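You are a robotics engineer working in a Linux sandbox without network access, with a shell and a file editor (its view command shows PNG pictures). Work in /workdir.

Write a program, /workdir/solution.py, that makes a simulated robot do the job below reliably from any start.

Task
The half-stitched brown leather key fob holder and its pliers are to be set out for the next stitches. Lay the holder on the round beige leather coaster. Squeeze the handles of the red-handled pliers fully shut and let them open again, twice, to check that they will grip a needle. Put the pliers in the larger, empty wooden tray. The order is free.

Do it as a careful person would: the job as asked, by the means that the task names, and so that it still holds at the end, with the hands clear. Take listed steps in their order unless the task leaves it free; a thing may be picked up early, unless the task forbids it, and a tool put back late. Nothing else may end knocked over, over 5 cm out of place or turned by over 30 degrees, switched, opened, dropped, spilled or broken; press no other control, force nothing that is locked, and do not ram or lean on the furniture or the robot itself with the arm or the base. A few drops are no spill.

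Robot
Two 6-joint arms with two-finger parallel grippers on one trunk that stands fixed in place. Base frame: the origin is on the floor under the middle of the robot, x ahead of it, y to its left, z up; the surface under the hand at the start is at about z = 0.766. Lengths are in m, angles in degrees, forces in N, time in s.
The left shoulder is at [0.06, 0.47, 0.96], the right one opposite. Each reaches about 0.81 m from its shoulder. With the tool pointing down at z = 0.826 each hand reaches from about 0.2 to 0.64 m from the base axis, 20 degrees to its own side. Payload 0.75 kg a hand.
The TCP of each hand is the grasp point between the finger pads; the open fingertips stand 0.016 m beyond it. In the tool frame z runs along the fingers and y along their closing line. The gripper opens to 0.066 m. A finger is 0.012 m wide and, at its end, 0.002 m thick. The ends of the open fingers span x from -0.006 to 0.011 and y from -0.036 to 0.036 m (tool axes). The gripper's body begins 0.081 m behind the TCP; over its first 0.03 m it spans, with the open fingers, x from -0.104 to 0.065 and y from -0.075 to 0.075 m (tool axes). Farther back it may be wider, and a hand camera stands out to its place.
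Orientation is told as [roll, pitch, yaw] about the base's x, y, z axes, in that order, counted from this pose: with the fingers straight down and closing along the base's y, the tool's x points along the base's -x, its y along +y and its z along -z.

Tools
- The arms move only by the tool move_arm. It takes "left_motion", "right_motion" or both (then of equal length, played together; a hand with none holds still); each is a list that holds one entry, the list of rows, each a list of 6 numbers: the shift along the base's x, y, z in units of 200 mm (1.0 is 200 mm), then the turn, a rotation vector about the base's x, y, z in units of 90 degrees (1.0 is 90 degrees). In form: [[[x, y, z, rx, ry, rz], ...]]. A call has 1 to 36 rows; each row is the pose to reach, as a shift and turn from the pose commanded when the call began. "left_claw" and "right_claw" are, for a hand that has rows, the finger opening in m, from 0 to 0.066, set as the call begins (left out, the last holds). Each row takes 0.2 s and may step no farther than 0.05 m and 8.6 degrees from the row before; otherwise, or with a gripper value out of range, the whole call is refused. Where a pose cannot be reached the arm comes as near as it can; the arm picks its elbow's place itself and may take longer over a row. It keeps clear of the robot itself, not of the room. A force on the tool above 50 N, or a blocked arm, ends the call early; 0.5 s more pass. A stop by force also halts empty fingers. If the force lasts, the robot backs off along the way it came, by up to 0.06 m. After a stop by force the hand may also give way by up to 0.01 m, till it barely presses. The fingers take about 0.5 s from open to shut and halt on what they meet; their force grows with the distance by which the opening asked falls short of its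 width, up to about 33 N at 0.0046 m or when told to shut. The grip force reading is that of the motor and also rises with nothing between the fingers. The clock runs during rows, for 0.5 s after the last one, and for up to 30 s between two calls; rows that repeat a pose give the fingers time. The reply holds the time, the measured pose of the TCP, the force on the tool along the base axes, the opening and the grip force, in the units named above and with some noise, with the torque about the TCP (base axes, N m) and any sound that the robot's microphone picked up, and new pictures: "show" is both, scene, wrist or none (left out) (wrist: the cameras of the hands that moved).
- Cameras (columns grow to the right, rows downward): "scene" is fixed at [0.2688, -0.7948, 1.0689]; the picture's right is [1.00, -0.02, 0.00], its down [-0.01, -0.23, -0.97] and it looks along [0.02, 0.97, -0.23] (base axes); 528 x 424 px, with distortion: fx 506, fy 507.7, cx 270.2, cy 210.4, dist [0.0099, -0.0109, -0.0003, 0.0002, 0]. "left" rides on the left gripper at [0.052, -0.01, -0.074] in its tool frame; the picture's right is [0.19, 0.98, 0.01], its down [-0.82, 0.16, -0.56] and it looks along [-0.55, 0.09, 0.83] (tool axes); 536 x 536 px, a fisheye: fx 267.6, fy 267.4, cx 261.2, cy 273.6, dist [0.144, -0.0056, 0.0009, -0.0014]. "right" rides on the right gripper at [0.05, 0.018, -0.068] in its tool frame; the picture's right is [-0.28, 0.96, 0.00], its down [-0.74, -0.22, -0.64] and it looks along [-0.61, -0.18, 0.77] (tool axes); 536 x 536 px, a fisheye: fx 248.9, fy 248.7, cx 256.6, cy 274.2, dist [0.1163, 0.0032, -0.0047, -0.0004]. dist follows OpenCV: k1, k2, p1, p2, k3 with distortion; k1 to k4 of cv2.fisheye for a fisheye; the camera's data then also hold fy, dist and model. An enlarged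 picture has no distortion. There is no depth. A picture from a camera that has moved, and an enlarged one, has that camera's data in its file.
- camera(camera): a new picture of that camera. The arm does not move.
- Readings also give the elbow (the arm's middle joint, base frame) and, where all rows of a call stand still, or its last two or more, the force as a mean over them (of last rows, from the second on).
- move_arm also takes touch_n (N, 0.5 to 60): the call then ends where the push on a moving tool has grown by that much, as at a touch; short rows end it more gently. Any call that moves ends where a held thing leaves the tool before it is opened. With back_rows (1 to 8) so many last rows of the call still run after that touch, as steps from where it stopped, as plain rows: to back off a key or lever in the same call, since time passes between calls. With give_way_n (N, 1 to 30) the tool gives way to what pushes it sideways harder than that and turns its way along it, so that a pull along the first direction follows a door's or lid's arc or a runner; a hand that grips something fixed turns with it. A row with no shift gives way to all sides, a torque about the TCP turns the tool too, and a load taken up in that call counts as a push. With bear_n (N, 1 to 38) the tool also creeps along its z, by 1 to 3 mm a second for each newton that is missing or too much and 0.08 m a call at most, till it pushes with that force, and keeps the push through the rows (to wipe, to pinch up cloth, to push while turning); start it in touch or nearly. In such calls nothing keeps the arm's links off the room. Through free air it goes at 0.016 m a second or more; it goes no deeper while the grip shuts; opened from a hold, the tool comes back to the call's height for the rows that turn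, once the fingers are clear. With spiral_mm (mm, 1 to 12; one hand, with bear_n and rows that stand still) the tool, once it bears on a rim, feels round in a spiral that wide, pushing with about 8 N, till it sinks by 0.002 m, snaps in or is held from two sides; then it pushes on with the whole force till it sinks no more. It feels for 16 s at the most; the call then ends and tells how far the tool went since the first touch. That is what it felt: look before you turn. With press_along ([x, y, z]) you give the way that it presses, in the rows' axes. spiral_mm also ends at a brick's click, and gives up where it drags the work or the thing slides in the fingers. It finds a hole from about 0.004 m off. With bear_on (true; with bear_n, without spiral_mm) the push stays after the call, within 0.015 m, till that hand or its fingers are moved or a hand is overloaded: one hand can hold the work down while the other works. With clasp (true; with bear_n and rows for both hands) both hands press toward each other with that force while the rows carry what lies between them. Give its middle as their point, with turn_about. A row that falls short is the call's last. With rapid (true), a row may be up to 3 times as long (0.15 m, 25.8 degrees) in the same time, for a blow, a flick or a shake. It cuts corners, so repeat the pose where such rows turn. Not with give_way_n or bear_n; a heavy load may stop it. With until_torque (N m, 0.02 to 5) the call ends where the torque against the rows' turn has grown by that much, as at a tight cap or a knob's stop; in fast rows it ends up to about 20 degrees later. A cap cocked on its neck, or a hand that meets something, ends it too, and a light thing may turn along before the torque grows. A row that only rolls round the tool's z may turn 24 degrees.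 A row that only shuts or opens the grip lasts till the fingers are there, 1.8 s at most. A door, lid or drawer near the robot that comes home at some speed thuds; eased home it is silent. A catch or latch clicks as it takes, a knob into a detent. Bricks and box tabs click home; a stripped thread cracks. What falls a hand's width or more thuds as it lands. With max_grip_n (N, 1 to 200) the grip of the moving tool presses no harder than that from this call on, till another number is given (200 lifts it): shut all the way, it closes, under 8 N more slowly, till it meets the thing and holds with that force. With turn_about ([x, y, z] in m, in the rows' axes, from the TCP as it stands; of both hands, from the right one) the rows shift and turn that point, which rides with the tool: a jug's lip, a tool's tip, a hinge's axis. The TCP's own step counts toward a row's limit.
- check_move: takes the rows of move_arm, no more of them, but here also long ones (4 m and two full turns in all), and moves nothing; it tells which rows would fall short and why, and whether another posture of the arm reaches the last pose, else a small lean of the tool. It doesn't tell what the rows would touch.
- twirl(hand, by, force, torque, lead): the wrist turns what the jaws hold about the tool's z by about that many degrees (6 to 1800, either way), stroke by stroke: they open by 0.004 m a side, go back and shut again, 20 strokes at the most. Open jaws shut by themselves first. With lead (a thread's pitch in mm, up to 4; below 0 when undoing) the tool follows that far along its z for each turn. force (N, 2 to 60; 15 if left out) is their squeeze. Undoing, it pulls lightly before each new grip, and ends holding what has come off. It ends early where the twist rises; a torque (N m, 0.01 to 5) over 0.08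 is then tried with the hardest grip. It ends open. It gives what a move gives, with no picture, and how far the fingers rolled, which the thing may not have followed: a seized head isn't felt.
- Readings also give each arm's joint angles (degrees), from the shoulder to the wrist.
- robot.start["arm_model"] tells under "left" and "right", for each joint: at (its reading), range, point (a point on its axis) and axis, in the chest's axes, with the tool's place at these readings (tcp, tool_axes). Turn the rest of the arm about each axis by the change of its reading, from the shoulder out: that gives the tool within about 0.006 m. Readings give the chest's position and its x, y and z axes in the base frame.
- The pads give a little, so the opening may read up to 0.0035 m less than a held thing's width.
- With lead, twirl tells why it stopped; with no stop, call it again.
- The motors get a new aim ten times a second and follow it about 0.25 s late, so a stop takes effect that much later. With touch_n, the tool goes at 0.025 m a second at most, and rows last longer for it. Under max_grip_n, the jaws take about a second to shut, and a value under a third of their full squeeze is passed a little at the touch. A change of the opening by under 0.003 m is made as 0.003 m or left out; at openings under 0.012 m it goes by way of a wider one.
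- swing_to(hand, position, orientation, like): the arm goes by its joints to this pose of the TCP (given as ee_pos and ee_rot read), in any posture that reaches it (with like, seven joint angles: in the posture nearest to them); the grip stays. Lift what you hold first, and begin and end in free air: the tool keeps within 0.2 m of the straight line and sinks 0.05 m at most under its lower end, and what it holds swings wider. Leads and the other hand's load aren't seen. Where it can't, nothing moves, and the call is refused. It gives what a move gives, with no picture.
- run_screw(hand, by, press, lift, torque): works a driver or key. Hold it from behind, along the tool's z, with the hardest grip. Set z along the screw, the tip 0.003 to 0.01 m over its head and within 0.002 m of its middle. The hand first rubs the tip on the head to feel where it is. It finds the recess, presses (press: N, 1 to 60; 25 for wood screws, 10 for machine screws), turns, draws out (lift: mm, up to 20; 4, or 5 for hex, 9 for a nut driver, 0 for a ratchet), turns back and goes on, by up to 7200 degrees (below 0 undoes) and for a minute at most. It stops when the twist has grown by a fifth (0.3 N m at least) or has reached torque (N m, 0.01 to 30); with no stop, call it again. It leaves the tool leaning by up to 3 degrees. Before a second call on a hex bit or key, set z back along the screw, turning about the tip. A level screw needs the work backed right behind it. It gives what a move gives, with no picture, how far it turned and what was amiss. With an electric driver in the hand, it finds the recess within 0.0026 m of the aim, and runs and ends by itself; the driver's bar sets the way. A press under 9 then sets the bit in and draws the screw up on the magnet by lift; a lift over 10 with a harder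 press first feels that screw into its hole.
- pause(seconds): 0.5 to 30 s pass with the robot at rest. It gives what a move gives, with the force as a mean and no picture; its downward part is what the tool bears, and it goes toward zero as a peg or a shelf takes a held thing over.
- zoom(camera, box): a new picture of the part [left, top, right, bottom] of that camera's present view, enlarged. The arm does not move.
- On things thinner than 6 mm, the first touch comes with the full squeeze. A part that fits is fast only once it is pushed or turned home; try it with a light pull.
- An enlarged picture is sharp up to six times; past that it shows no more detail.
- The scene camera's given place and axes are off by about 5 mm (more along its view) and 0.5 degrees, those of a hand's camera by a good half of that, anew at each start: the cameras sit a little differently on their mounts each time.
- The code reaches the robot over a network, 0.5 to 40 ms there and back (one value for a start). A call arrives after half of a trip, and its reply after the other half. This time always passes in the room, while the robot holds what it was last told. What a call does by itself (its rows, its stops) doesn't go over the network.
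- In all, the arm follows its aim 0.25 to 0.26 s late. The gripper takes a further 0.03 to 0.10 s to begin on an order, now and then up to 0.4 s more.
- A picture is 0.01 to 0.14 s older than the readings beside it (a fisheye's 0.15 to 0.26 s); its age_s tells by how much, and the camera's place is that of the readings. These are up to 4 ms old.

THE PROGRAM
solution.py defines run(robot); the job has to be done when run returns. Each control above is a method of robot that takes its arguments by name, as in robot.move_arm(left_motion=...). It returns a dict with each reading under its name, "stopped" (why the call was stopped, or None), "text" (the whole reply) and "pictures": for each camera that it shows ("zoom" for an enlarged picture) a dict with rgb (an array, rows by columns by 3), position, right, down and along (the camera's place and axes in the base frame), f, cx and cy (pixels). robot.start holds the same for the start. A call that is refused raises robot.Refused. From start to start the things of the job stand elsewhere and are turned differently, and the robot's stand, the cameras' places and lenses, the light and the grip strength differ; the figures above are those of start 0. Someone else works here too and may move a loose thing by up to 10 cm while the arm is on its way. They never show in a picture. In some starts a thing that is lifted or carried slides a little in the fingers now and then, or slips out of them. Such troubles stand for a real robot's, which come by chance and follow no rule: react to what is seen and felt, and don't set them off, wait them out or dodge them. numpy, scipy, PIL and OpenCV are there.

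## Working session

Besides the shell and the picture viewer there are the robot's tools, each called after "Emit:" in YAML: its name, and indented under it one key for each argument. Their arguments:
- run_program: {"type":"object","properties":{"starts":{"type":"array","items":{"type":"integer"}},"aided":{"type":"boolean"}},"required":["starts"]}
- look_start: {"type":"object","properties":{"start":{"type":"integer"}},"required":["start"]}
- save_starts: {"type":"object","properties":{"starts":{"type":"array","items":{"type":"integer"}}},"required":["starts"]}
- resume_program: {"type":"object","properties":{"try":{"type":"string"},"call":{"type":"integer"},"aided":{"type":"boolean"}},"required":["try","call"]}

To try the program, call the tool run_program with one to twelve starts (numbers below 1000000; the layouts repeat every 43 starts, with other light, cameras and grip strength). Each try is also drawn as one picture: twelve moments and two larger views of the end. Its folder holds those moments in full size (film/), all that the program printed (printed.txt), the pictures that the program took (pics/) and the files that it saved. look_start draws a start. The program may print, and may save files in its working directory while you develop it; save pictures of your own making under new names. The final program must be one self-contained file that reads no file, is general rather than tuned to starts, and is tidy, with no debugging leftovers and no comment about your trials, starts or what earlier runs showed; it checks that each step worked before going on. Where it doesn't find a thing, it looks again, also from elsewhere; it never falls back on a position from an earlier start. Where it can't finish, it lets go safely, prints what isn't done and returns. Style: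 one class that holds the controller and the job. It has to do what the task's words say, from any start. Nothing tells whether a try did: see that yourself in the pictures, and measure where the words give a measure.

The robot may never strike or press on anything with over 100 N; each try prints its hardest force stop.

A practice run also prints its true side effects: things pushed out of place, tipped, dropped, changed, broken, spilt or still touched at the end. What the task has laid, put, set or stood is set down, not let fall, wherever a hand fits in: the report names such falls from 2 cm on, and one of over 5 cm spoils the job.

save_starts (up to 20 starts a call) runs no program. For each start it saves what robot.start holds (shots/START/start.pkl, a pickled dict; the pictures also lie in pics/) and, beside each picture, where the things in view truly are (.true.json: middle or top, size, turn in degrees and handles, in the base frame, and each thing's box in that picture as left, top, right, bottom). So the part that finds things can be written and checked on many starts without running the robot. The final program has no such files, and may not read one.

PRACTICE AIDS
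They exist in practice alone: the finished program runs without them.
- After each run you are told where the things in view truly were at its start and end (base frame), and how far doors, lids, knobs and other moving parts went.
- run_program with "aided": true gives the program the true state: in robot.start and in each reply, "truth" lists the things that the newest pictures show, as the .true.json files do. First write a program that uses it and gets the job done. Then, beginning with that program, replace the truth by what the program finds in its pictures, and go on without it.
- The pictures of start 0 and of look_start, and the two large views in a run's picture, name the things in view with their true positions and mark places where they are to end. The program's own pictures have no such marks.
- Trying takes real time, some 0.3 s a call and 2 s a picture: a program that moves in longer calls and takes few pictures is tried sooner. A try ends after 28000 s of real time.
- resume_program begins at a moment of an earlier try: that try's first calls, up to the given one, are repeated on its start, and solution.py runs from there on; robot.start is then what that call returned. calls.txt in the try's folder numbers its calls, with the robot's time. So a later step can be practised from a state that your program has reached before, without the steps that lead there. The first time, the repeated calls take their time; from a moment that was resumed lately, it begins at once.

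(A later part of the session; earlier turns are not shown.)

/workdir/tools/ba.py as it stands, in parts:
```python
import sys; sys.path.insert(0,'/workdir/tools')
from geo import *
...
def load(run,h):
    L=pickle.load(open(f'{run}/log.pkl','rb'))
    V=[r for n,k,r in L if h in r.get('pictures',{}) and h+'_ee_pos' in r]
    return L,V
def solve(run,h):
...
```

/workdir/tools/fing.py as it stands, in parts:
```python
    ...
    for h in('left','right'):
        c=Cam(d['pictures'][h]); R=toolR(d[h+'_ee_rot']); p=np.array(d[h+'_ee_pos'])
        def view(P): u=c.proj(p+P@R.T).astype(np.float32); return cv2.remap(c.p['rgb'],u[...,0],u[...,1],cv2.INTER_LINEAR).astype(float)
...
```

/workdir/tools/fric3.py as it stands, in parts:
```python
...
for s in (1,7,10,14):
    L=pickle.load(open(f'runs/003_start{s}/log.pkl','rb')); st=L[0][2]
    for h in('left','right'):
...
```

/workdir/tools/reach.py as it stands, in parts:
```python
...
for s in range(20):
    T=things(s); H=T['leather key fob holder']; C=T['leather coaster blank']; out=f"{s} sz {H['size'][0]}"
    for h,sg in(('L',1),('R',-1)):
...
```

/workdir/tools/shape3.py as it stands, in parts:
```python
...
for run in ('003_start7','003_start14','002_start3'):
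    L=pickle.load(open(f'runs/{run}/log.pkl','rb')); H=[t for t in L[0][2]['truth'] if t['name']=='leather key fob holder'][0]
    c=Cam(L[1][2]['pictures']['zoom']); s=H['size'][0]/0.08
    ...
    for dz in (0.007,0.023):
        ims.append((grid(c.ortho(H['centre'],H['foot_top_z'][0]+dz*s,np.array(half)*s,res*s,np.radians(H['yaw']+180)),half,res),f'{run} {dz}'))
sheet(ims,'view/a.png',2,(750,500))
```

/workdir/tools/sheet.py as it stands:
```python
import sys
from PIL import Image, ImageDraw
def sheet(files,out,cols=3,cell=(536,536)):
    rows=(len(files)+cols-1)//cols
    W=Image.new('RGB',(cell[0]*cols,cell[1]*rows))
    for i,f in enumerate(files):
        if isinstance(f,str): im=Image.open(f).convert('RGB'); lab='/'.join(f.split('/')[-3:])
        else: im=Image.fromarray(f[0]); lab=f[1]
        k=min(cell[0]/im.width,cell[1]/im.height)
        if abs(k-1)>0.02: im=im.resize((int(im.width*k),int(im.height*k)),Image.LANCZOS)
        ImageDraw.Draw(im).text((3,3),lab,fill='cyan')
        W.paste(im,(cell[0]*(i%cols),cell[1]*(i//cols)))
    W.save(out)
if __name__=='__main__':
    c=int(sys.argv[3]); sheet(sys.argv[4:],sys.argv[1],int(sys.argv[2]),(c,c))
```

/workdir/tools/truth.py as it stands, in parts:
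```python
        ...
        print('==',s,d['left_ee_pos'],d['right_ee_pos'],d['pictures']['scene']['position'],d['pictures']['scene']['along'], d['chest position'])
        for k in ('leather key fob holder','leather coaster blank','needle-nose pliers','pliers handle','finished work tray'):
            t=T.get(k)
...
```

View /workdir/view/a.png

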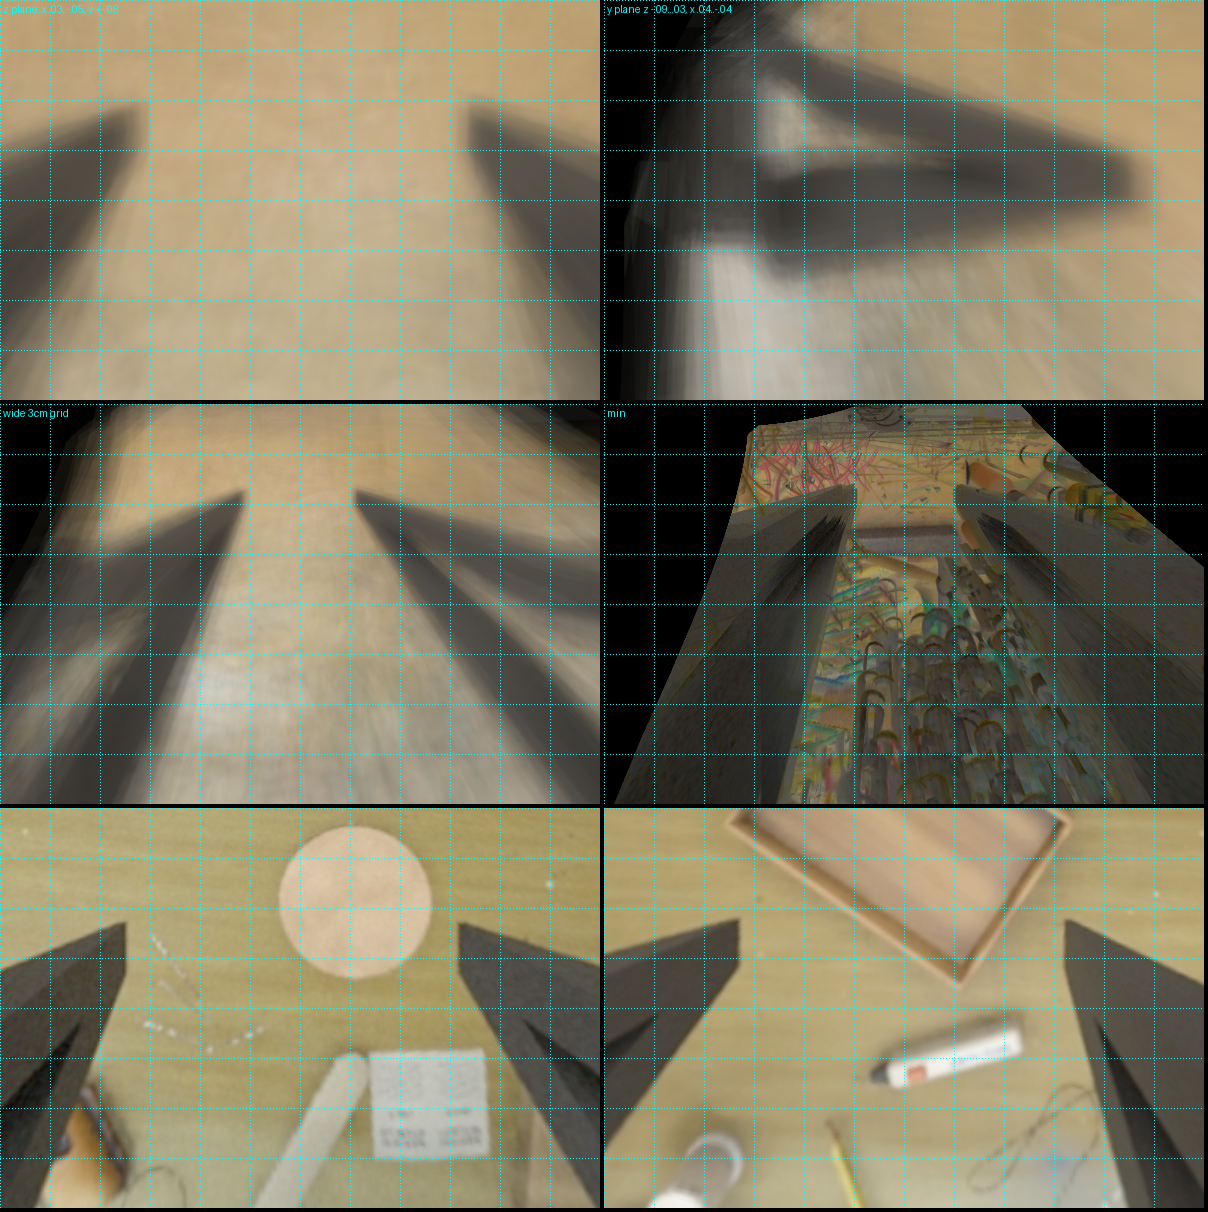

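```bash
mkdir -p /workdir/src && cd /workdir/src && cat > a_head.py <<'EOF'
"""Sets out a leather key fob holder and its pliers for the next stitches.

Each hand first photographs the bench from several places. Features matched between these pictures
give the errors of its joint readings and the height of the bench. The things are then found by their
outlines, and looked at again right before they are taken, before they are set down, and afterwards.

Lengths are in m and angles in radians. A hand's pose is (tip, axes): the point midway between the
ends of its fingers, and the tool's axes as columns.
"""
from types import SimpleNamespace

import cv2
import numpy as np
from scipy.ndimage import map_coordinates
from scipy.optimize import minimize
from scipy.spatial.transform import Rotation

DEG = np.pi / 180
UP = np.array([0.0, 0.0, 1.0])
DOWNWARD = np.diag([-1.0, 1.0, -1.0])
SIDE = {"left": 1, "right": -1}

OPEN = 0.066
TIP = np.array([0.004, 0.0, 0.016])  # the fingers' ends in the tool frame
TIP_HALF_WIDTH = 0.005
SOFTNESS = np.array([0.3, 0.36, 0.2, 0.0, 0.8, 0.0]) * DEG  # how far each joint gives per N m
UPPER_ARM_KINK = 11.3 * DEG  # the upper arm leans by this much when the shoulder reads zero

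# Likely errors of the readings from shoulder to tool (5) and of the camera's turn on its mount (3).
ERROR_SPREAD = np.array([0.2, 0.2, 3.0, 3.0, 3.0, 0.15, 0.15, 0.15]) * DEG


# ---------------------------------------------------------------------------------------- geometry

def length(v):
    return np.linalg.norm(v, axis=-1)


def unit(v):
    return v / (length(v)[..., None] + 1e-12)


def dot(a, b):
    return np.sum(a * b, axis=-1)


def apply(matrix, v):
    return np.einsum("...ij,...j->...i", matrix, v)


def wrap(angle):
    return (angle + np.pi) % (2 * np.pi) - np.pi


def heading(yaw):
    return np.stack([np.cos(yaw), np.sin(yaw)], axis=-1)


def turned(xy, yaw):
    """Plane vectors turned by yaw."""
    xy = np.asarray(xy, float)
    return xy[..., :1] * heading(yaw) + xy[..., 1:] * heading(yaw + np.pi / 2)


def at_height(xy, z):
    xy = np.asarray(xy, float)
    return np.stack(np.broadcast_arrays(xy[..., 0], xy[..., 1], z), axis=-1)


def rotation(vector):
    vector = np.asarray(vector, float)
    return Rotation.from_rotvec(vector.reshape(-1, 3)).as_matrix().reshape(vector.shape + (3,))


def rotation_vector(matrix):
    return Rotation.from_matrix(matrix).as_rotvec()


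def tool_axes(yaw, pitch=0.0, roll=0.0):
    """Fingers down and closing across yaw; pitch swings their ends toward yaw, roll tips the closing line."""
    angles = np.stack(np.broadcast_arrays(yaw, roll, -pitch), axis=-1)
    return Rotation.from_euler("ZXY", angles.reshape(-1, 3)).as_matrix().reshape(angles.shape + (3,)) @ DOWNWARD


def lean_and_yaw(axes):
    """Splits tool axes into a level rotation vector and the yaw of the upright tool."""
    normal = np.cross(-UP, axes[:, 2])
    lean = unit(normal) * np.arctan2(length(normal), -axes[2, 2])
    upright = rotation(-lean) @ axes
    return lean, np.arctan2(-upright[1, 0], -upright[0, 0])


def grid(centre, half, step):
    """Plane points around centre; the first index runs along x, the second along y."""
    x, y = (c + np.arange(-h, h, step) for c, h in zip(centre, np.broadcast_to(half, 2)))
    return np.stack(np.meshgrid(x, y, indexing="ij"), axis=-1)


# ---------------------------------------------------------------------------------------- pictures

def fisheye_radius(picture, angle):
    return angle * np.polyval(np.r_[picture["dist"][::-1], 1.0], angle ** 2)


def to_pixels(picture, rays):
    across = length(rays[..., :2]) + 1e-12
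    radius = fisheye_radius(picture, np.minimum(np.arctan2(across, rays[..., 2]), 1.35))
    scaled = rays[..., :2] * (radius / across)[..., None]
    return (scaled * [picture["f"], picture["fy"]] + [picture["cx"], picture["cy"]]).astype(np.float32)


def to_rays(picture, pixels):
    scaled = (pixels - [picture["cx"], picture["cy"]]) / [picture["f"], picture["fy"]]
    angles = np.linspace(0, 1.35, 1000)
    angle = np.interp(length(scaled), fisheye_radius(picture, angles), angles)
    return at_height(unit(scaled) * np.sin(angle)[..., None], np.cos(angle))


def sample(image, pixels):
    return cv2.remap(image, pixels[..., 0], pixels[..., 1], cv2.INTER_LINEAR)


def clear_pixels(picture, mount, mount_axes, opening):
    """Marks what a hand's picture shows of the room: inside the lens circle, and not the gripper."""
    rows, columns = np.indices(picture["rgb"].shape[:2])
    rays = to_rays(picture, np.stack([columns, rows], axis=-1))
    in_tool = rays @ mount_axes.T
    clear = (rays[..., 2] > np.cos(59 * DEG)) & (in_tool[..., 2] > 0.2)
    for side in (1, -1):
        normals = np.array([[0, -side, 0], [0, side, 0.4], [1, 0, 0.29], [-1, 0, 0.21], [0, 0, 1]])
        limits = np.array([0, 0.003, TIP_HALF_WIDTH, TIP_HALF_WIDTH, 0]) + 0.0025
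        rate = in_tool @ normals.T + 1e-12
        crossing = (limits - normals @ (mount - TIP - [0, side * opening / 2, 0])) / rate
        enters, leaves = np.where(rate < 0, crossing, 0).max(-1), np.where(rate > 0, crossing, 0.2).min(-1)
        clear &= np.maximum(enters, 0) > leaves
    return clear.astype(np.float32)


def mount_from_fingers(pictures, mount, mount_axes):
    """Corrects the camera's place in the tool frame by where its pictures show the open fingers' ends."""
    brightest = np.sort([p["rgb"].max(axis=2) for p in pictures], axis=0)[-2].astype(np.float32)
    plane = grid(TIP[:2], (0.016, 0.046), 0.0001)
    x, y = plane[:, 0, 0], plane[0, :, 1]
    fitted = mount.copy()
    for _ in range(3):
        image = sample(brightest, to_pixels(pictures[0], (at_height(plane, TIP[2]) - fitted) @ mount_axes))
        dark = image < (np.percentile(image, 2) + np.median(image)) / 2
        corners = []
        for side in (1, -1):
            inner = np.where(dark & (side * y > 0.02), side * y, 1.0).min(axis=1)
            edge = inner < inner.min() + 0.001
            corners.append((x[edge].max(), side * np.median(inner[edge])))
        corners = np.array(corners)
        scale = OPEN / (corners[0, 1] - corners[1, 1])
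        fitted = TIP + [TIP_HALF_WIDTH, 0, 0] - scale * (at_height(corners.mean(axis=0), TIP[2]) - fitted)
    return fitted if length(fitted - mount) < 0.015 else mount


def features(picture, clear):
    grey = cv2.cvtColor(picture["rgb"], cv2.COLOR_RGB2GRAY)
    mask = cv2.erode(clear.astype(np.uint8), np.ones((9, 9), np.uint8))
    points, marks = cv2.SIFT_create(2500, contrastThreshold=0.008).detectAndCompute(grey, mask)
    if marks is None:
        return np.zeros((0, 3)), np.zeros((0, 128), np.float32)
    return to_rays(picture, np.array([p.pt for p in points])), np.sqrt(marks / (marks.sum(1, keepdims=True) + 1))


def matched_rays(first, second):
    """Rays to the same spots in two views, as rows of two camera-frame directions."""
    if min(len(first.marks), len(second.marks)) < 20:
        return np.zeros((0, 6))
    pairs = [(a.queryIdx, a.trainIdx) for a, b in cv2.BFMatcher().knnMatch(first.marks, second.marks, k=2)
             if a.distance < 0.75 * b.distance]
    if len(pairs) < 15:
        return np.zeros((0, 6))
    a, b = (view.rays[list(index)] for view, index in zip((first, second), zip(*pairs)))
    _, good = cv2.findEssentialMat(a[:, :2] / a[:, 2:], b[:, :2] / b[:, 2:], np.eye(3), cv2.RANSAC, 0.999, 0.005)
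    if good is None or good.sum() < 12:
        return np.zeros((0, 6))
    return np.c_[a, b][good.ravel() > 0]


def robust_step(residuals, x, tolerance, spread):
    """One Gauss-Newton step that ignores residuals far beyond their tolerance and pulls x toward zero."""
    r = residuals(x)
    weight = 1 / (1 + (r / tolerance) ** 2) / max(1.0, tolerance)
    slope = np.array([(residuals(x + 1e-6 * e) - r) * weight / 1e-6 for e in np.eye(len(x))])
    return x - np.linalg.solve(slope @ slope.T + np.diag(spread ** -2), slope @ (r * weight) + x / spread ** 2)

EOF
cat > b_shapes.py <<'EOF'

# ------------------------------------------------------------------------------------------ shapes

def edge_points(polygon, spacing, bright_inside=True):
    """Points along a counterclockwise polygon, as rows of x, y and the direction to the brighter side."""
    closed = np.r_[polygon, polygon[:1]]
    run = np.r_[0, np.cumsum(length(np.diff(closed, axis=0)))]
    marks = np.arange(spacing / 2, run[-1], spacing)
    before, after = (np.stack([np.interp(marks + d, run, c) for c in closed.T], axis=1) for d in (-2e-4, 2e-4))
    along = np.arctan2(*(after - before).T[::-1])
    return np.c_[(before + after) / 2, along + (np.pi / 2 if bright_inside else -np.pi / 2)]


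def rounded_box(half_x, half_y, radius, x=0.0):
    corners = np.array([[1, 1], [-1, 1], [-1, -1], [1, -1]]) * [half_x - radius, half_y - radius] + [x, 0]
    return np.concatenate([c + radius * heading((k + np.linspace(0, 1, 12)) * np.pi / 2)
                           for k, c in enumerate(corners)])


def handle_edges(closing=0.0):
    """The outlines of both red handles about the pivot, the jaws pointing along x."""
    x = np.linspace(-0.084, -0.023, 12)
    y = np.polyval(np.polyfit([-0.084, -0.0753, -0.0635, -0.0496, -0.0345, -0.0195],
                              [0.0201, 0.0215, 0.0219, 0.0203, 0.0162, 0.0101], 3), x)
    spine, slope = np.c_[x, y], np.arctan(np.gradient(y, x))
    cap = np.linspace(-np.pi / 2, np.pi / 2, 8)
    polygon = np.r_[spine + HANDLE_RADIUS * heading(slope - np.pi / 2),
                    spine[-1] + HANDLE_RADIUS * heading(slope[-1] + cap),
                    (spine + HANDLE_RADIUS * heading(slope + np.pi / 2))[::-1],
                    spine[0] - HANDLE_RADIUS * heading(slope[0] + cap)]
    edges = edge_points(turned(polygon, closing / 2), 0.004)
    return np.r_[edges, edges * [1, -1, -1]]


def layer(z, edges, hidden_beyond=np.inf):
    """Edges at height z; one is hidden if the sight line comes over its bright side flatter than this."""
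    return SimpleNamespace(z=z, edges=edges, hidden_beyond=hidden_beyond)


LIGHTNESS = np.float32([0.0, 1.0, 0.0])  # weights of the logarithms of red, green and blue
REDNESS = np.float32([1.0, -1.6, 0.6])
HANDLE_RADIUS = 0.0042
HANDLE_TRAVEL = 11 * DEG

SHAPES = {
    "pliers": SimpleNamespace(
        layers=[layer(HANDLE_RADIUS, handle_edges())], colour=REDNESS, contrast=0.3,
        yaws=np.arange(0, 360, 6) * DEG, sizes=(0.96, 1.04, 1.12), middle=(-0.03, 0.0), sure=0.6),
    "holder": SimpleNamespace(
        layers=[layer(0.0225, edge_points(rounded_box(0.0077, 0.0133, 0.005, -0.015), 0.002, False)),
                layer(0.008, edge_points(rounded_box(0.032, 0.021, 0.009, 0.0028), 0.004), 0.25)],
        colour=LIGHTNESS, contrast=0.3,
        yaws=np.arange(0, 360, 10) * DEG, sizes=(0.97, 1.09), middle=(0.0, 0.0), sure=0.6),
    "coaster": SimpleNamespace(
        layers=[layer(0.0035, edge_points(rounded_box(0.0467, 0.0467, 0.0467), 0.004))],
        colour=LIGHTNESS, contrast=0.06,
        yaws=[0.0], sizes=np.arange(0.9, 1.2, 0.04), middle=(0.0, 0.0), sure=0.6),
    "tray": SimpleNamespace(
        layers=[layer(0.025, np.r_[edge_points(rounded_box(0.094, 0.064, 0.001), 0.008, False),
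                                   edge_points(rounded_box(0.1, 0.07, 0.002), 0.016)])],
        colour=LIGHTNESS, contrast=0.06,
        yaws=np.arange(0, 180, 3) * DEG, sizes=np.arange(0.87, 1.2, 0.04), middle=(0.0, 0.0), sure=0.4),
}

EOF
cat > c_sense.py <<'EOF'

class Job:
    """The controller of both arms, and the job that they do."""

    def __init__(self, robot):
        self.robot = robot
        self.state = dict(robot.start)
        self.things = {}
        self.arms = {hand: self.describe_arm(hand) for hand in SIDE}

    def describe_arm(self, hand):
        model, picture = self.state["arm_model"][hand], self.state["pictures"][hand]
        points = np.array(model["point"])
        tcp, axes = self.reading(hand)
        camera_axes = rotation(rotation_vector(np.array([picture[k] for k in ("right", "down", "along")]).T))
        return SimpleNamespace(
            shoulder=points[1] + self.state["chest position"],
            upper=length(points[3] - points[1]), fore=length(points[5] - points[3]),
            hand=length(model["tcp"] - points[5]), max_lean=model["range"][1][1] * DEG + UPPER_ARM_KINK,
            mount=axes.T @ (picture["position"] - tcp), mount_axes=axes.T @ camera_axes,
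            errors=np.zeros(8), bench=None, views=[], matches=np.zeros((0, 8)))

    # ---------------------------------------------------------------------------------- kinematics

    def reading(self, hand):
        """The TCP and the tool's axes as the motors tell them."""
        axes = Rotation.from_euler("xyz", self.state[hand + "_ee_rot"], degrees=True).as_matrix() @ DOWNWARD
        return np.array(self.state[hand + "_ee_pos"]), axes

    def posture(self, hand, tcp, axes):
        """The elbow-up posture for TCP poses: the angle, axis and pivot of each joint."""
        arm = self.arms[hand]
        wrist = tcp - arm.hand * axes[..., 2]
        span = wrist - arm.shoulder
        stretch, radius, outward = length(span), length(span[..., :2]), unit(span * [1, 1, 0])
        cosine = (stretch ** 2 + arm.upper ** 2 - arm.fore ** 2) / (2 * stretch * arm.upper)
        lean = np.arctan2(radius, span[..., 2]) - np.arccos(np.clip(cosine, -1, 1))
        upper = np.sin(lean)[..., None] * outward + np.cos(lean)[..., None] * UP
        elbow = arm.shoulder + arm.upper * upper
        fore, across = unit(wrist - elbow), np.cross(UP, outward)
        fold, bend = (np.arccos(np.clip(dot(fore, link), -1, 1)) for link in (upper, axes[..., 2]))
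        waist = np.arctan2(span[..., 1], span[..., 0])
        joint_axes = np.broadcast_arrays(UP, across, across, fore, unit(np.cross(fore, axes[..., 2])), axes[..., 2])
        pivots = np.broadcast_arrays(arm.shoulder, arm.shoulder, elbow, wrist, wrist, wrist)
        spin = np.stack(joint_axes, axis=-1)
        shift = np.stack([np.cross(a, tcp - p) for a, p in zip(joint_axes, pivots)], axis=-1)
        return SimpleNamespace(angles=np.stack([waist, lean, fold, 0 * bend, bend, 0 * bend], axis=-1),
                               waist=waist, lean=lean, bend=bend, stretch=stretch, radius=radius,
                               spin=spin, shift=shift)

    def corrected(self, hand, tcp, axes, sign=1):
        """Turns read TCP poses into true ones or, with sign -1, true ones into read ones."""
        posture = self.posture(hand, tcp, axes)
        errors = sign * np.r_[0, self.arms[hand].errors[:5]]
        return tcp + posture.shift @ errors, rotation(posture.spin @ errors) @ axes

    def pose(self, hand):
        tcp, axes = self.corrected(hand, *self.reading(hand))
        return tcp + axes @ TIP, axes

    def to_reading(self, hand, tip, axes):
        return self.corrected(hand, tip - axes @ TIP, axes, -1)

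    # --------------------------------------------------------------------------------- calibration

    def add_view(self, hand, picture):
        """Files a hand's picture with its pose, and matches it with the most alike of the earlier ones."""
        arm = self.arms[hand]
        tcp, axes = self.reading(hand)
        posture = self.posture(hand, tcp, axes)
        clear = clear_pixels(picture, arm.mount, arm.mount_axes, self.state[hand + "_opening"])
        view = SimpleNamespace(hand=hand, picture=picture, tcp=tcp, axes=axes, spin=posture.spin,
                               shift=posture.shift, clear=clear, tones=np.log(picture["rgb"] + np.float32(10)))
        view.rays, view.marks = features(picture, clear)
        unlike = {k: length(old.tcp - tcp) + 0.1 * length(rotation_vector(old.axes.T @ axes))
                  for k, old in enumerate(arm.views) if length(old.tcp - tcp) > 0.025}
        for k in sorted(unlike, key=unlike.get)[:4]:
            rays = matched_rays(arm.views[k], view)
            arm.matches = np.r_[arm.matches, np.c_[np.tile([k, len(arm.views)], (len(rays), 1)), rays]]
        arm.views.append(view)
        return view

    def cameras(self, hand, views, errors):
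        """The true places and axes of the camera in these views, if the readings have these errors."""
        arm, joints = self.arms[hand], np.r_[0, errors[:5]]
        axes = rotation([v.spin @ joints for v in views]) @ np.array([v.axes for v in views])
        places = np.array([v.tcp + v.shift @ joints for v in views]) + axes @ arm.mount
        return places, axes @ arm.mount_axes @ rotation(errors[5:8])

    def calibrate(self, hand):
        """Fits the errors of the readings and the height of the bench to all matched features."""
        arm = self.arms[hand]
        first, second = arm.matches[:, :2].astype(int).T

        def sight_lines(x):
            places, axes = self.cameras(hand, arm.views, x)
            return (places[first], apply(axes[first], arm.matches[:, 2:5]),
                    places[second], apply(axes[second], arm.matches[:, 5:8]))

        def misses(x):
            """By how many pixels the two sight lines of each match miss each other."""
            p, a, q, b = sight_lines(x)
            across_a, across_b = np.cross(q - p, a), np.cross(q - p, b)
            return 260 * dot(across_a, b) / np.hypot(length(across_a), length(across_b))

        def misses_on_bench(x):
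            """The same, and by how many pixels they fail to meet on the bench."""
            p, a, q, b = sight_lines(x)
            spot = p + a * ((x[8] - p[:, 2]) / np.minimum(a[:, 2], -0.01))[:, None]
            return np.r_[misses(x), 180 * dot(np.cross(unit(spot - q), b), unit(np.cross(q - p, b)))]

        tolerances = [1.0, 0.5, 0.5]
        if arm.bench is None:
            for tolerance in np.geomspace(20, 0.5, 10):
                arm.errors = robust_step(misses, arm.errors, tolerance, ERROR_SPREAD)
            p, a, q, b = sight_lines(arm.errors)
            normal = np.cross(a, b)
            depth = dot(np.cross(q - p, b), normal) / (dot(normal, normal) + 1e-12)
            heights = (p[:, 2] + depth * a[:, 2])[(length(normal) > 0.15) & (a[:, 2] < -0.6) & (depth < 0.6)]
            if len(heights) < 40:
                raise RuntimeError(f"the {hand} camera does not show the bench")
            arm.bench = max(heights, key=lambda z: np.sum(np.abs(heights - z) < 0.003))
            tolerances = np.geomspace(2, 0.5, 10)
        x = np.r_[arm.errors, arm.bench]
        for tolerance in tolerances:
            x = robust_step(misses_on_bench, x, tolerance, np.r_[ERROR_SPREAD, 10.0])
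        arm.errors, arm.bench = x[:8], x[8]

    # ------------------------------------------------------------------------------------- finding

    def slopes(self, views, colour, plane, height, blur):
        """The step in colour across each point of a level plane, as a vector, and where it is seen."""
        total, weights = np.zeros(plane.shape, np.float32), np.zeros(plane.shape[:2], np.float32)
        for view in views:
            arm = self.arms[view.hand]
            (place,), (axes,) = self.cameras(view.hand, [view], arm.errors)
            rays = at_height(plane, arm.bench + height) - place
            pixels = to_pixels(view.picture, rays @ axes)
            image = cv2.GaussianBlur(sample(view.tones @ colour, pixels), (0, 0), blur)
            seen = cv2.GaussianBlur(sample(view.clear, pixels), (0, 0), blur) > 0.9
            weight = seen * np.clip(-unit(rays)[..., 2], 0, 1) ** 16
            total += weight[..., None] * np.stack(np.gradient(image), axis=-1) * 2.5 * blur
            weights += weight
        return total / np.maximum(weights, 1e-30)[..., None], weights > 1e-15

    def candidates(self, shape, views, centre, half):
        """The best few rough places of a shape within half of centre, as x, y, yaw and size."""
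        step, border = 0.002, 80
        plane = grid(centre, np.asarray(half) + border * step, step)
        directions = heading(np.arange(16) * np.pi / 8).astype(np.float32)
        votes = []
        for part in shape.layers:
            slope, _ = self.slopes(views, shape.colour, plane, part.z, 1.1)
            slope /= np.hypot(length(slope), shape.contrast)[..., None]
            votes.append([(slope @ d) ** 3 for d in directions])
        inner = plane[border:-border:2, border:-border:2]
        rows, columns = 2 * np.array(inner.shape[:2])
        best, settings = np.full(inner.shape[:2], -np.inf), np.zeros(inner.shape)
        for yaw in shape.yaws:
            for size in shape.sizes:
                score = np.zeros(inner.shape[:2], np.float32)
                for part, vote in zip(shape.layers, votes):
                    cells = np.rint(turned(part.edges[:, :2], yaw) * size / step).astype(int) + border
                    bins = np.rint((part.edges[:, 2] + yaw) * 8 / np.pi).astype(int) % 16
                    for (i, j), k in zip(cells, bins):
                        score += vote[k][i:i + rows:2, j:j + columns:2]
                settings[score > best] = yaw, size
                best = np.maximum(best, score)
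        found = []
        for _ in range(3):
            cell = np.unravel_index(best.argmax(), best.shape)
            found.append(np.r_[inner[cell], settings[cell]])
            best[length(inner - inner[cell]) < 0.02] = -np.inf
        return found

    def fit(self, shape, views, guess):
        """Lays a shape exactly on the edges near a rough place; its score tells how well they agree."""
        step = 0.0006
        extent = max(length(part.edges[:, :2]).max() for part in shape.layers)
        plane = grid(guess[:2], 1.25 * extent + 0.015, step)
        scale = 0.002 * np.array([1, 1, 1 / extent, 1 / extent])
        places = [self.cameras(v.hand, [v], self.arms[v.hand].errors)[0][0] for v in views]
        sights = np.array(places) - at_height(guess[:2], self.arms[views[0].hand].bench)
        slant = min(sights[:, :2] / sights[:, 2:], key=length)
        shown = [part.edges[heading(part.edges[:, 2] + guess[2]) @ slant < part.hidden_beyond]
                 for part in shape.layers]

        def probe(x, fields):
            """For each edge point: the step in colour across it, along it, and whether it is seen."""
            rows = []
            for edges, (slope, seen) in zip(shown, fields):
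                cells = ((x[:2] + x[3] * turned(edges[:, :2], x[2]) - plane[0, 0]) / step).T
                values = np.stack([map_coordinates(slope[..., k], cells, order=1) for k in (0, 1)], axis=-1)
                rows.append(np.c_[turned(values, -edges[:, 2] - x[2]), map_coordinates(seen, cells, order=0)])
            return np.concatenate(rows).T

        x = np.array(guess, float)
        for blur in (3.0, 1.3):
            fields = [self.slopes(views, shape.colour, plane, part.z * x[3], blur) for part in shape.layers]
            result = minimize(lambda u: -np.tanh(probe(x + u * scale, fields)[0] / (4 * shape.contrast)).mean(),
                              np.zeros(4), method="Nelder-Mead",
                              options={"initial_simplex": np.eye(5, 4) - 0.2, "xatol": 0.02, "fatol": 1e-4})
            x = x + result.x * scale
            if blur == 3.0:
                across, along, seen = probe(x, fields)
        agreement = (across / np.sqrt(across ** 2 + along ** 2 + shape.contrast ** 2)) ** 3
        plausible = shape.sizes[0] - 0.1 < x[3] < shape.sizes[-1] + 0.1
        return SimpleNamespace(xy=x[:2], yaw=x[2], size=x[3], seen=seen.mean(),
                               score=plausible * agreement.sum() / max(seen.sum(), 0.7 * len(seen)))

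    def find(self, name, views, centre, half):
        """The best fit of a thing within half of centre."""
        shape = SHAPES[name]
        fits = [self.fit(shape, views, guess) for guess in self.candidates(shape, views, centre, half)]
        return sorted(fits, key=lambda thing: -thing.score)
EOF
cat a_head.py b_shapes.py c_sense.py > ../tools/core.py; cd ..
cat > tools/off1.py <<'EOF'
import sys,time,pickle; sys.path.insert(0,'/workdir/tools')
from core import *
from sheet import sheet
np.set_printoptions(suppress=True,linewidth=220,precision=2)
NAMES={'pliers':'pliers handle','holder':'leather key fob holder','coaster':'leather coaster blank','tray':'finished work tray'}
def truth_of(T,name):
    t=T[NAMES[name]]
    if name=='pliers': n=T['needle-nose pliers']; return np.array(t['pivot'][:2]),np.radians(n['yaw']-5.5),n['size'][0]/0.1186
    return np.array(t['centre'][:2]),np.radians(t['yaw']+180),t['size'][0]/{'holder':0.08,'coaster':0.0934,'tray':0.2}[name]
def mosaic(J,views,c,half,step,z):
    plane=grid(c,half,step); tot=0;W=0
    for v in views:
        arm=J.arms[v.hand]; (p,),(a,)=J.cameras(v.hand,[v],arm.errors); r=at_height(plane,arm.bench+z)-p; px=to_pixels(v.picture,r@a)
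        w=(sample(v.clear,px)>0.9)*np.clip(-unit(r)[...,2],0,1)**16; tot=tot+w[...,None]*sample(v.picture['rgb'],px); W=W+w
    return np.ascontiguousarray((tot/np.maximum(W,1e-20)[...,None]).astype(np.uint8)[::-1,::-1])
if __name__=='__main__':
  ims=[]
  for s in sys.argv[1:]:
    L=pickle.load(open(f'runs/003_start{s}/log.pkl','rb')); T={t['name']:t for t in L[0][2]['truth']}
    J=Job(SimpleNamespace(start=L[0][2]))
    for h in SIDE:
        t0=time.time()
        V=[r for n,k,r in L if h in r.get('pictures',{}) and h+'_ee_pos' in r][:6]; arm=J.arms[h]
        m=mount_from_fingers([v['pictures'][h] for v in V],arm.mount,arm.mount_axes); dm=m-arm.mount; arm.mount=m
        for v in V: J.state.update(v); J.add_view(h,v['pictures'][h])
        J.calibrate(h)
        print(s,h,'dm',dm*1000,'n',len(arm.matches),arm.errors/DEG,'dz',round((arm.bench-T[NAMES['holder']]['foot_top_z'][0])*1000,1),round(time.time()-t0,1))
        ims.append((mosaic(J,arm.views,(0.48,0),(0.36,0.56),0.0014,0.0),f'{s}{h}'))
        for name in SHAPES:
            t0=time.time(); F=J.find(name,arm.views,(0.48,0),(0.33,0.52)); xy,yaw,sz=truth_of(T,name); f=F[0]
            print('   ',name,np.array([g.score for g in F]),round(f.seen,2),(f.xy-xy)*1000,round(wrap(f.yaw-yaw)/DEG,1),round(f.size/sz,3),round(time.time()-t0,1))
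  sheet(ims,'view/a.png',2,(800,515))
EOF
export OMP_NUM_THREADS=1; python3 tools/off1.py 1 7 10 14
```

```text
1 left dm [-4.89  2.42  5.89] n 747 [ 0.14 -0.09  3.69 -2.05 -0.51  0.09 -0.09 -0.07] dz -1.1 1.6
    pliers [0.83 0.49 0.44] 1.0 [11.18  8.97] 1.2 1.001 1.8
    holder [0.45 0.35 0.25] 1.0 [11.79 16.52] 1.3 0.931 1.8
    coaster [0.92 0.51 0.4 ] 1.0 [ 7.46 10.98] -103.6 0.99 0.8
    tray [0.8  0.57 0.46] 1.0 [18.65 12.51] 1.5 0.999 3.8
1 right dm [ 1.43  2.3  -3.49] n 689 [-0.25 -0.22 -1.08  1.79 -2.11  0.14  0.19  0.07] dz 2.1 1.5
    pliers [0.65 0.37 0.36] 1.0 [-1.87 -0.36] -0.6 1.012 1.9
    holder [0.47 0.32 0.  ] 1.0 [-1.08 -5.96] -0.4 1.006 1.7
    coaster [0.43 0.39 0.35] 1.0 [ -15.09 -464.78] -119.7 1.108 0.8
    tray [0.76 0.53 0.53] 1.0 [-5.12 -4.8 ] 0.1 1.0 3.6
7 left dm [-0.55  1.59  2.49] n 771 [-0.   -0.16 -1.03  2.55 -0.31  0.18  0.02  0.02] dz -0.2 1.6
    pliers [0.7  0.41 0.36] 1.0 [-11.52  -3.09] -0.2 1.008 1.4
    holder [0.56 0.34 0.28] 1.0 [-12.14  -4.2 ] -1.9 0.971 1.5
    coaster [0.96 0.41 0.36] 1.0 [-10.41  -1.69] 104.8 0.999 0.7
    tray [0.82 0.62 0.55] 0.93 [-12.39  -1.7 ] -0.3 0.997 3.3
7 right dm [-0.   -1.05 -2.69] n 1237 [ 0.    0.09 -1.89 -1.17  0.11  0.23 -0.07 -0.07] dz -1.4 1.6
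    pliers [0.67 0.4  0.35] 1.0 [ 6.52 -4.76] -0.5 1.007 1.5
    holder [0.69 0.29 0.  ] 1.0 [ 6.66 -6.5 ] 0.2 0.98 1.5
    coaster [0.96 0.94 0.42] 1.0 [ 8.57 -4.25] 103.8 0.996 0.7
    tray [0.92 0.6  0.5 ] 1.0 [ 6.06 -5.02] -0.4 1.005 3.5
10 left dm [-0.67  2.3  -0.65] n 466 [-0.12 -0.03  1.2   0.05 -1.09  0.16  0.05  0.01] dz 2.6 1.4
    pliers [0.71 0.41 0.39] 1.0 [2.17 2.48] 0.4 1.015 1.6
    holder [0.52 0.42 0.29] 1.0 [0.14 5.73] -3.5 0.927 1.6
    coaster [0.95 0.47 0.36] 1.0 [0.26 4.07] 148.9 0.993 0.8
    tray [0.37 0.35 0.33] 1.0 [347.02 716.64] -92.1 0.876 3.5
10 right dm [-1.51  2.21 -4.43] n 724 [ 0.22  0.31  1.1  -0.4  -0.85  0.12  0.19  0.14] dz -2.9 1.4
    pliers [0.72 0.43 0.38] 1.0 [-3.76  2.31] 0.7 1.001 1.9
    holder [0.46 0.32 0.3 ] 1.0 [-4.77  6.17] 0.4 0.958 1.7
    coaster [0.93 0.55 0.37] 1.0 [-5.58  3.44] 147.2 0.989 0.9
    tray [0.85 0.6  0.56] 1.0 [-2.62  4.16] 0.1 1.0 3.6
14 left dm [-2.03  2.28  7.79] n 947 [ 0.17 -0.1  -0.33 -0.03 -2.72  0.13 -0.14 -0.09] dz -1.4 1.6
    pliers [0.72 0.42 0.37] 1.0 [-0.29 -2.05] -0.2 1.001 1.8
    holder [0.33 0.28 0.  ] 1.0 [-1.54 -1.81] -1.5 0.929 1.6
    coaster [0.95 0.46 0.41] 1.0 [-0.84 -0.8 ] 57.4 1.003 0.8
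    tray [0.28 0.24 0.17] 1.0 [401.97 517.77] -171.2 1.067 3.2
14 right dm [-2.67 -2.45  2.98] n 1133 [ 0.12 -0.43 -0.96 -2.5  -0.58  0.16 -0.05 -0.06] dz -0.1 1.4
    pliers [0.77 0.45 0.4 ] 1.0 [12.95 -2.93] -0.5 1.009 1.7
    holder [0.44 0.43 0.39] 1.0 [12.94 -3.21] -0.4 1.039 1.6
    coaster [0.95 0.71 0.58] 0.79 [13.1  -1.85] 58.5 1.004 0.8
    tray [0.94 0.63 0.59] 1.0 [10.87 -2.96] 179.6 1.005 3.2
```

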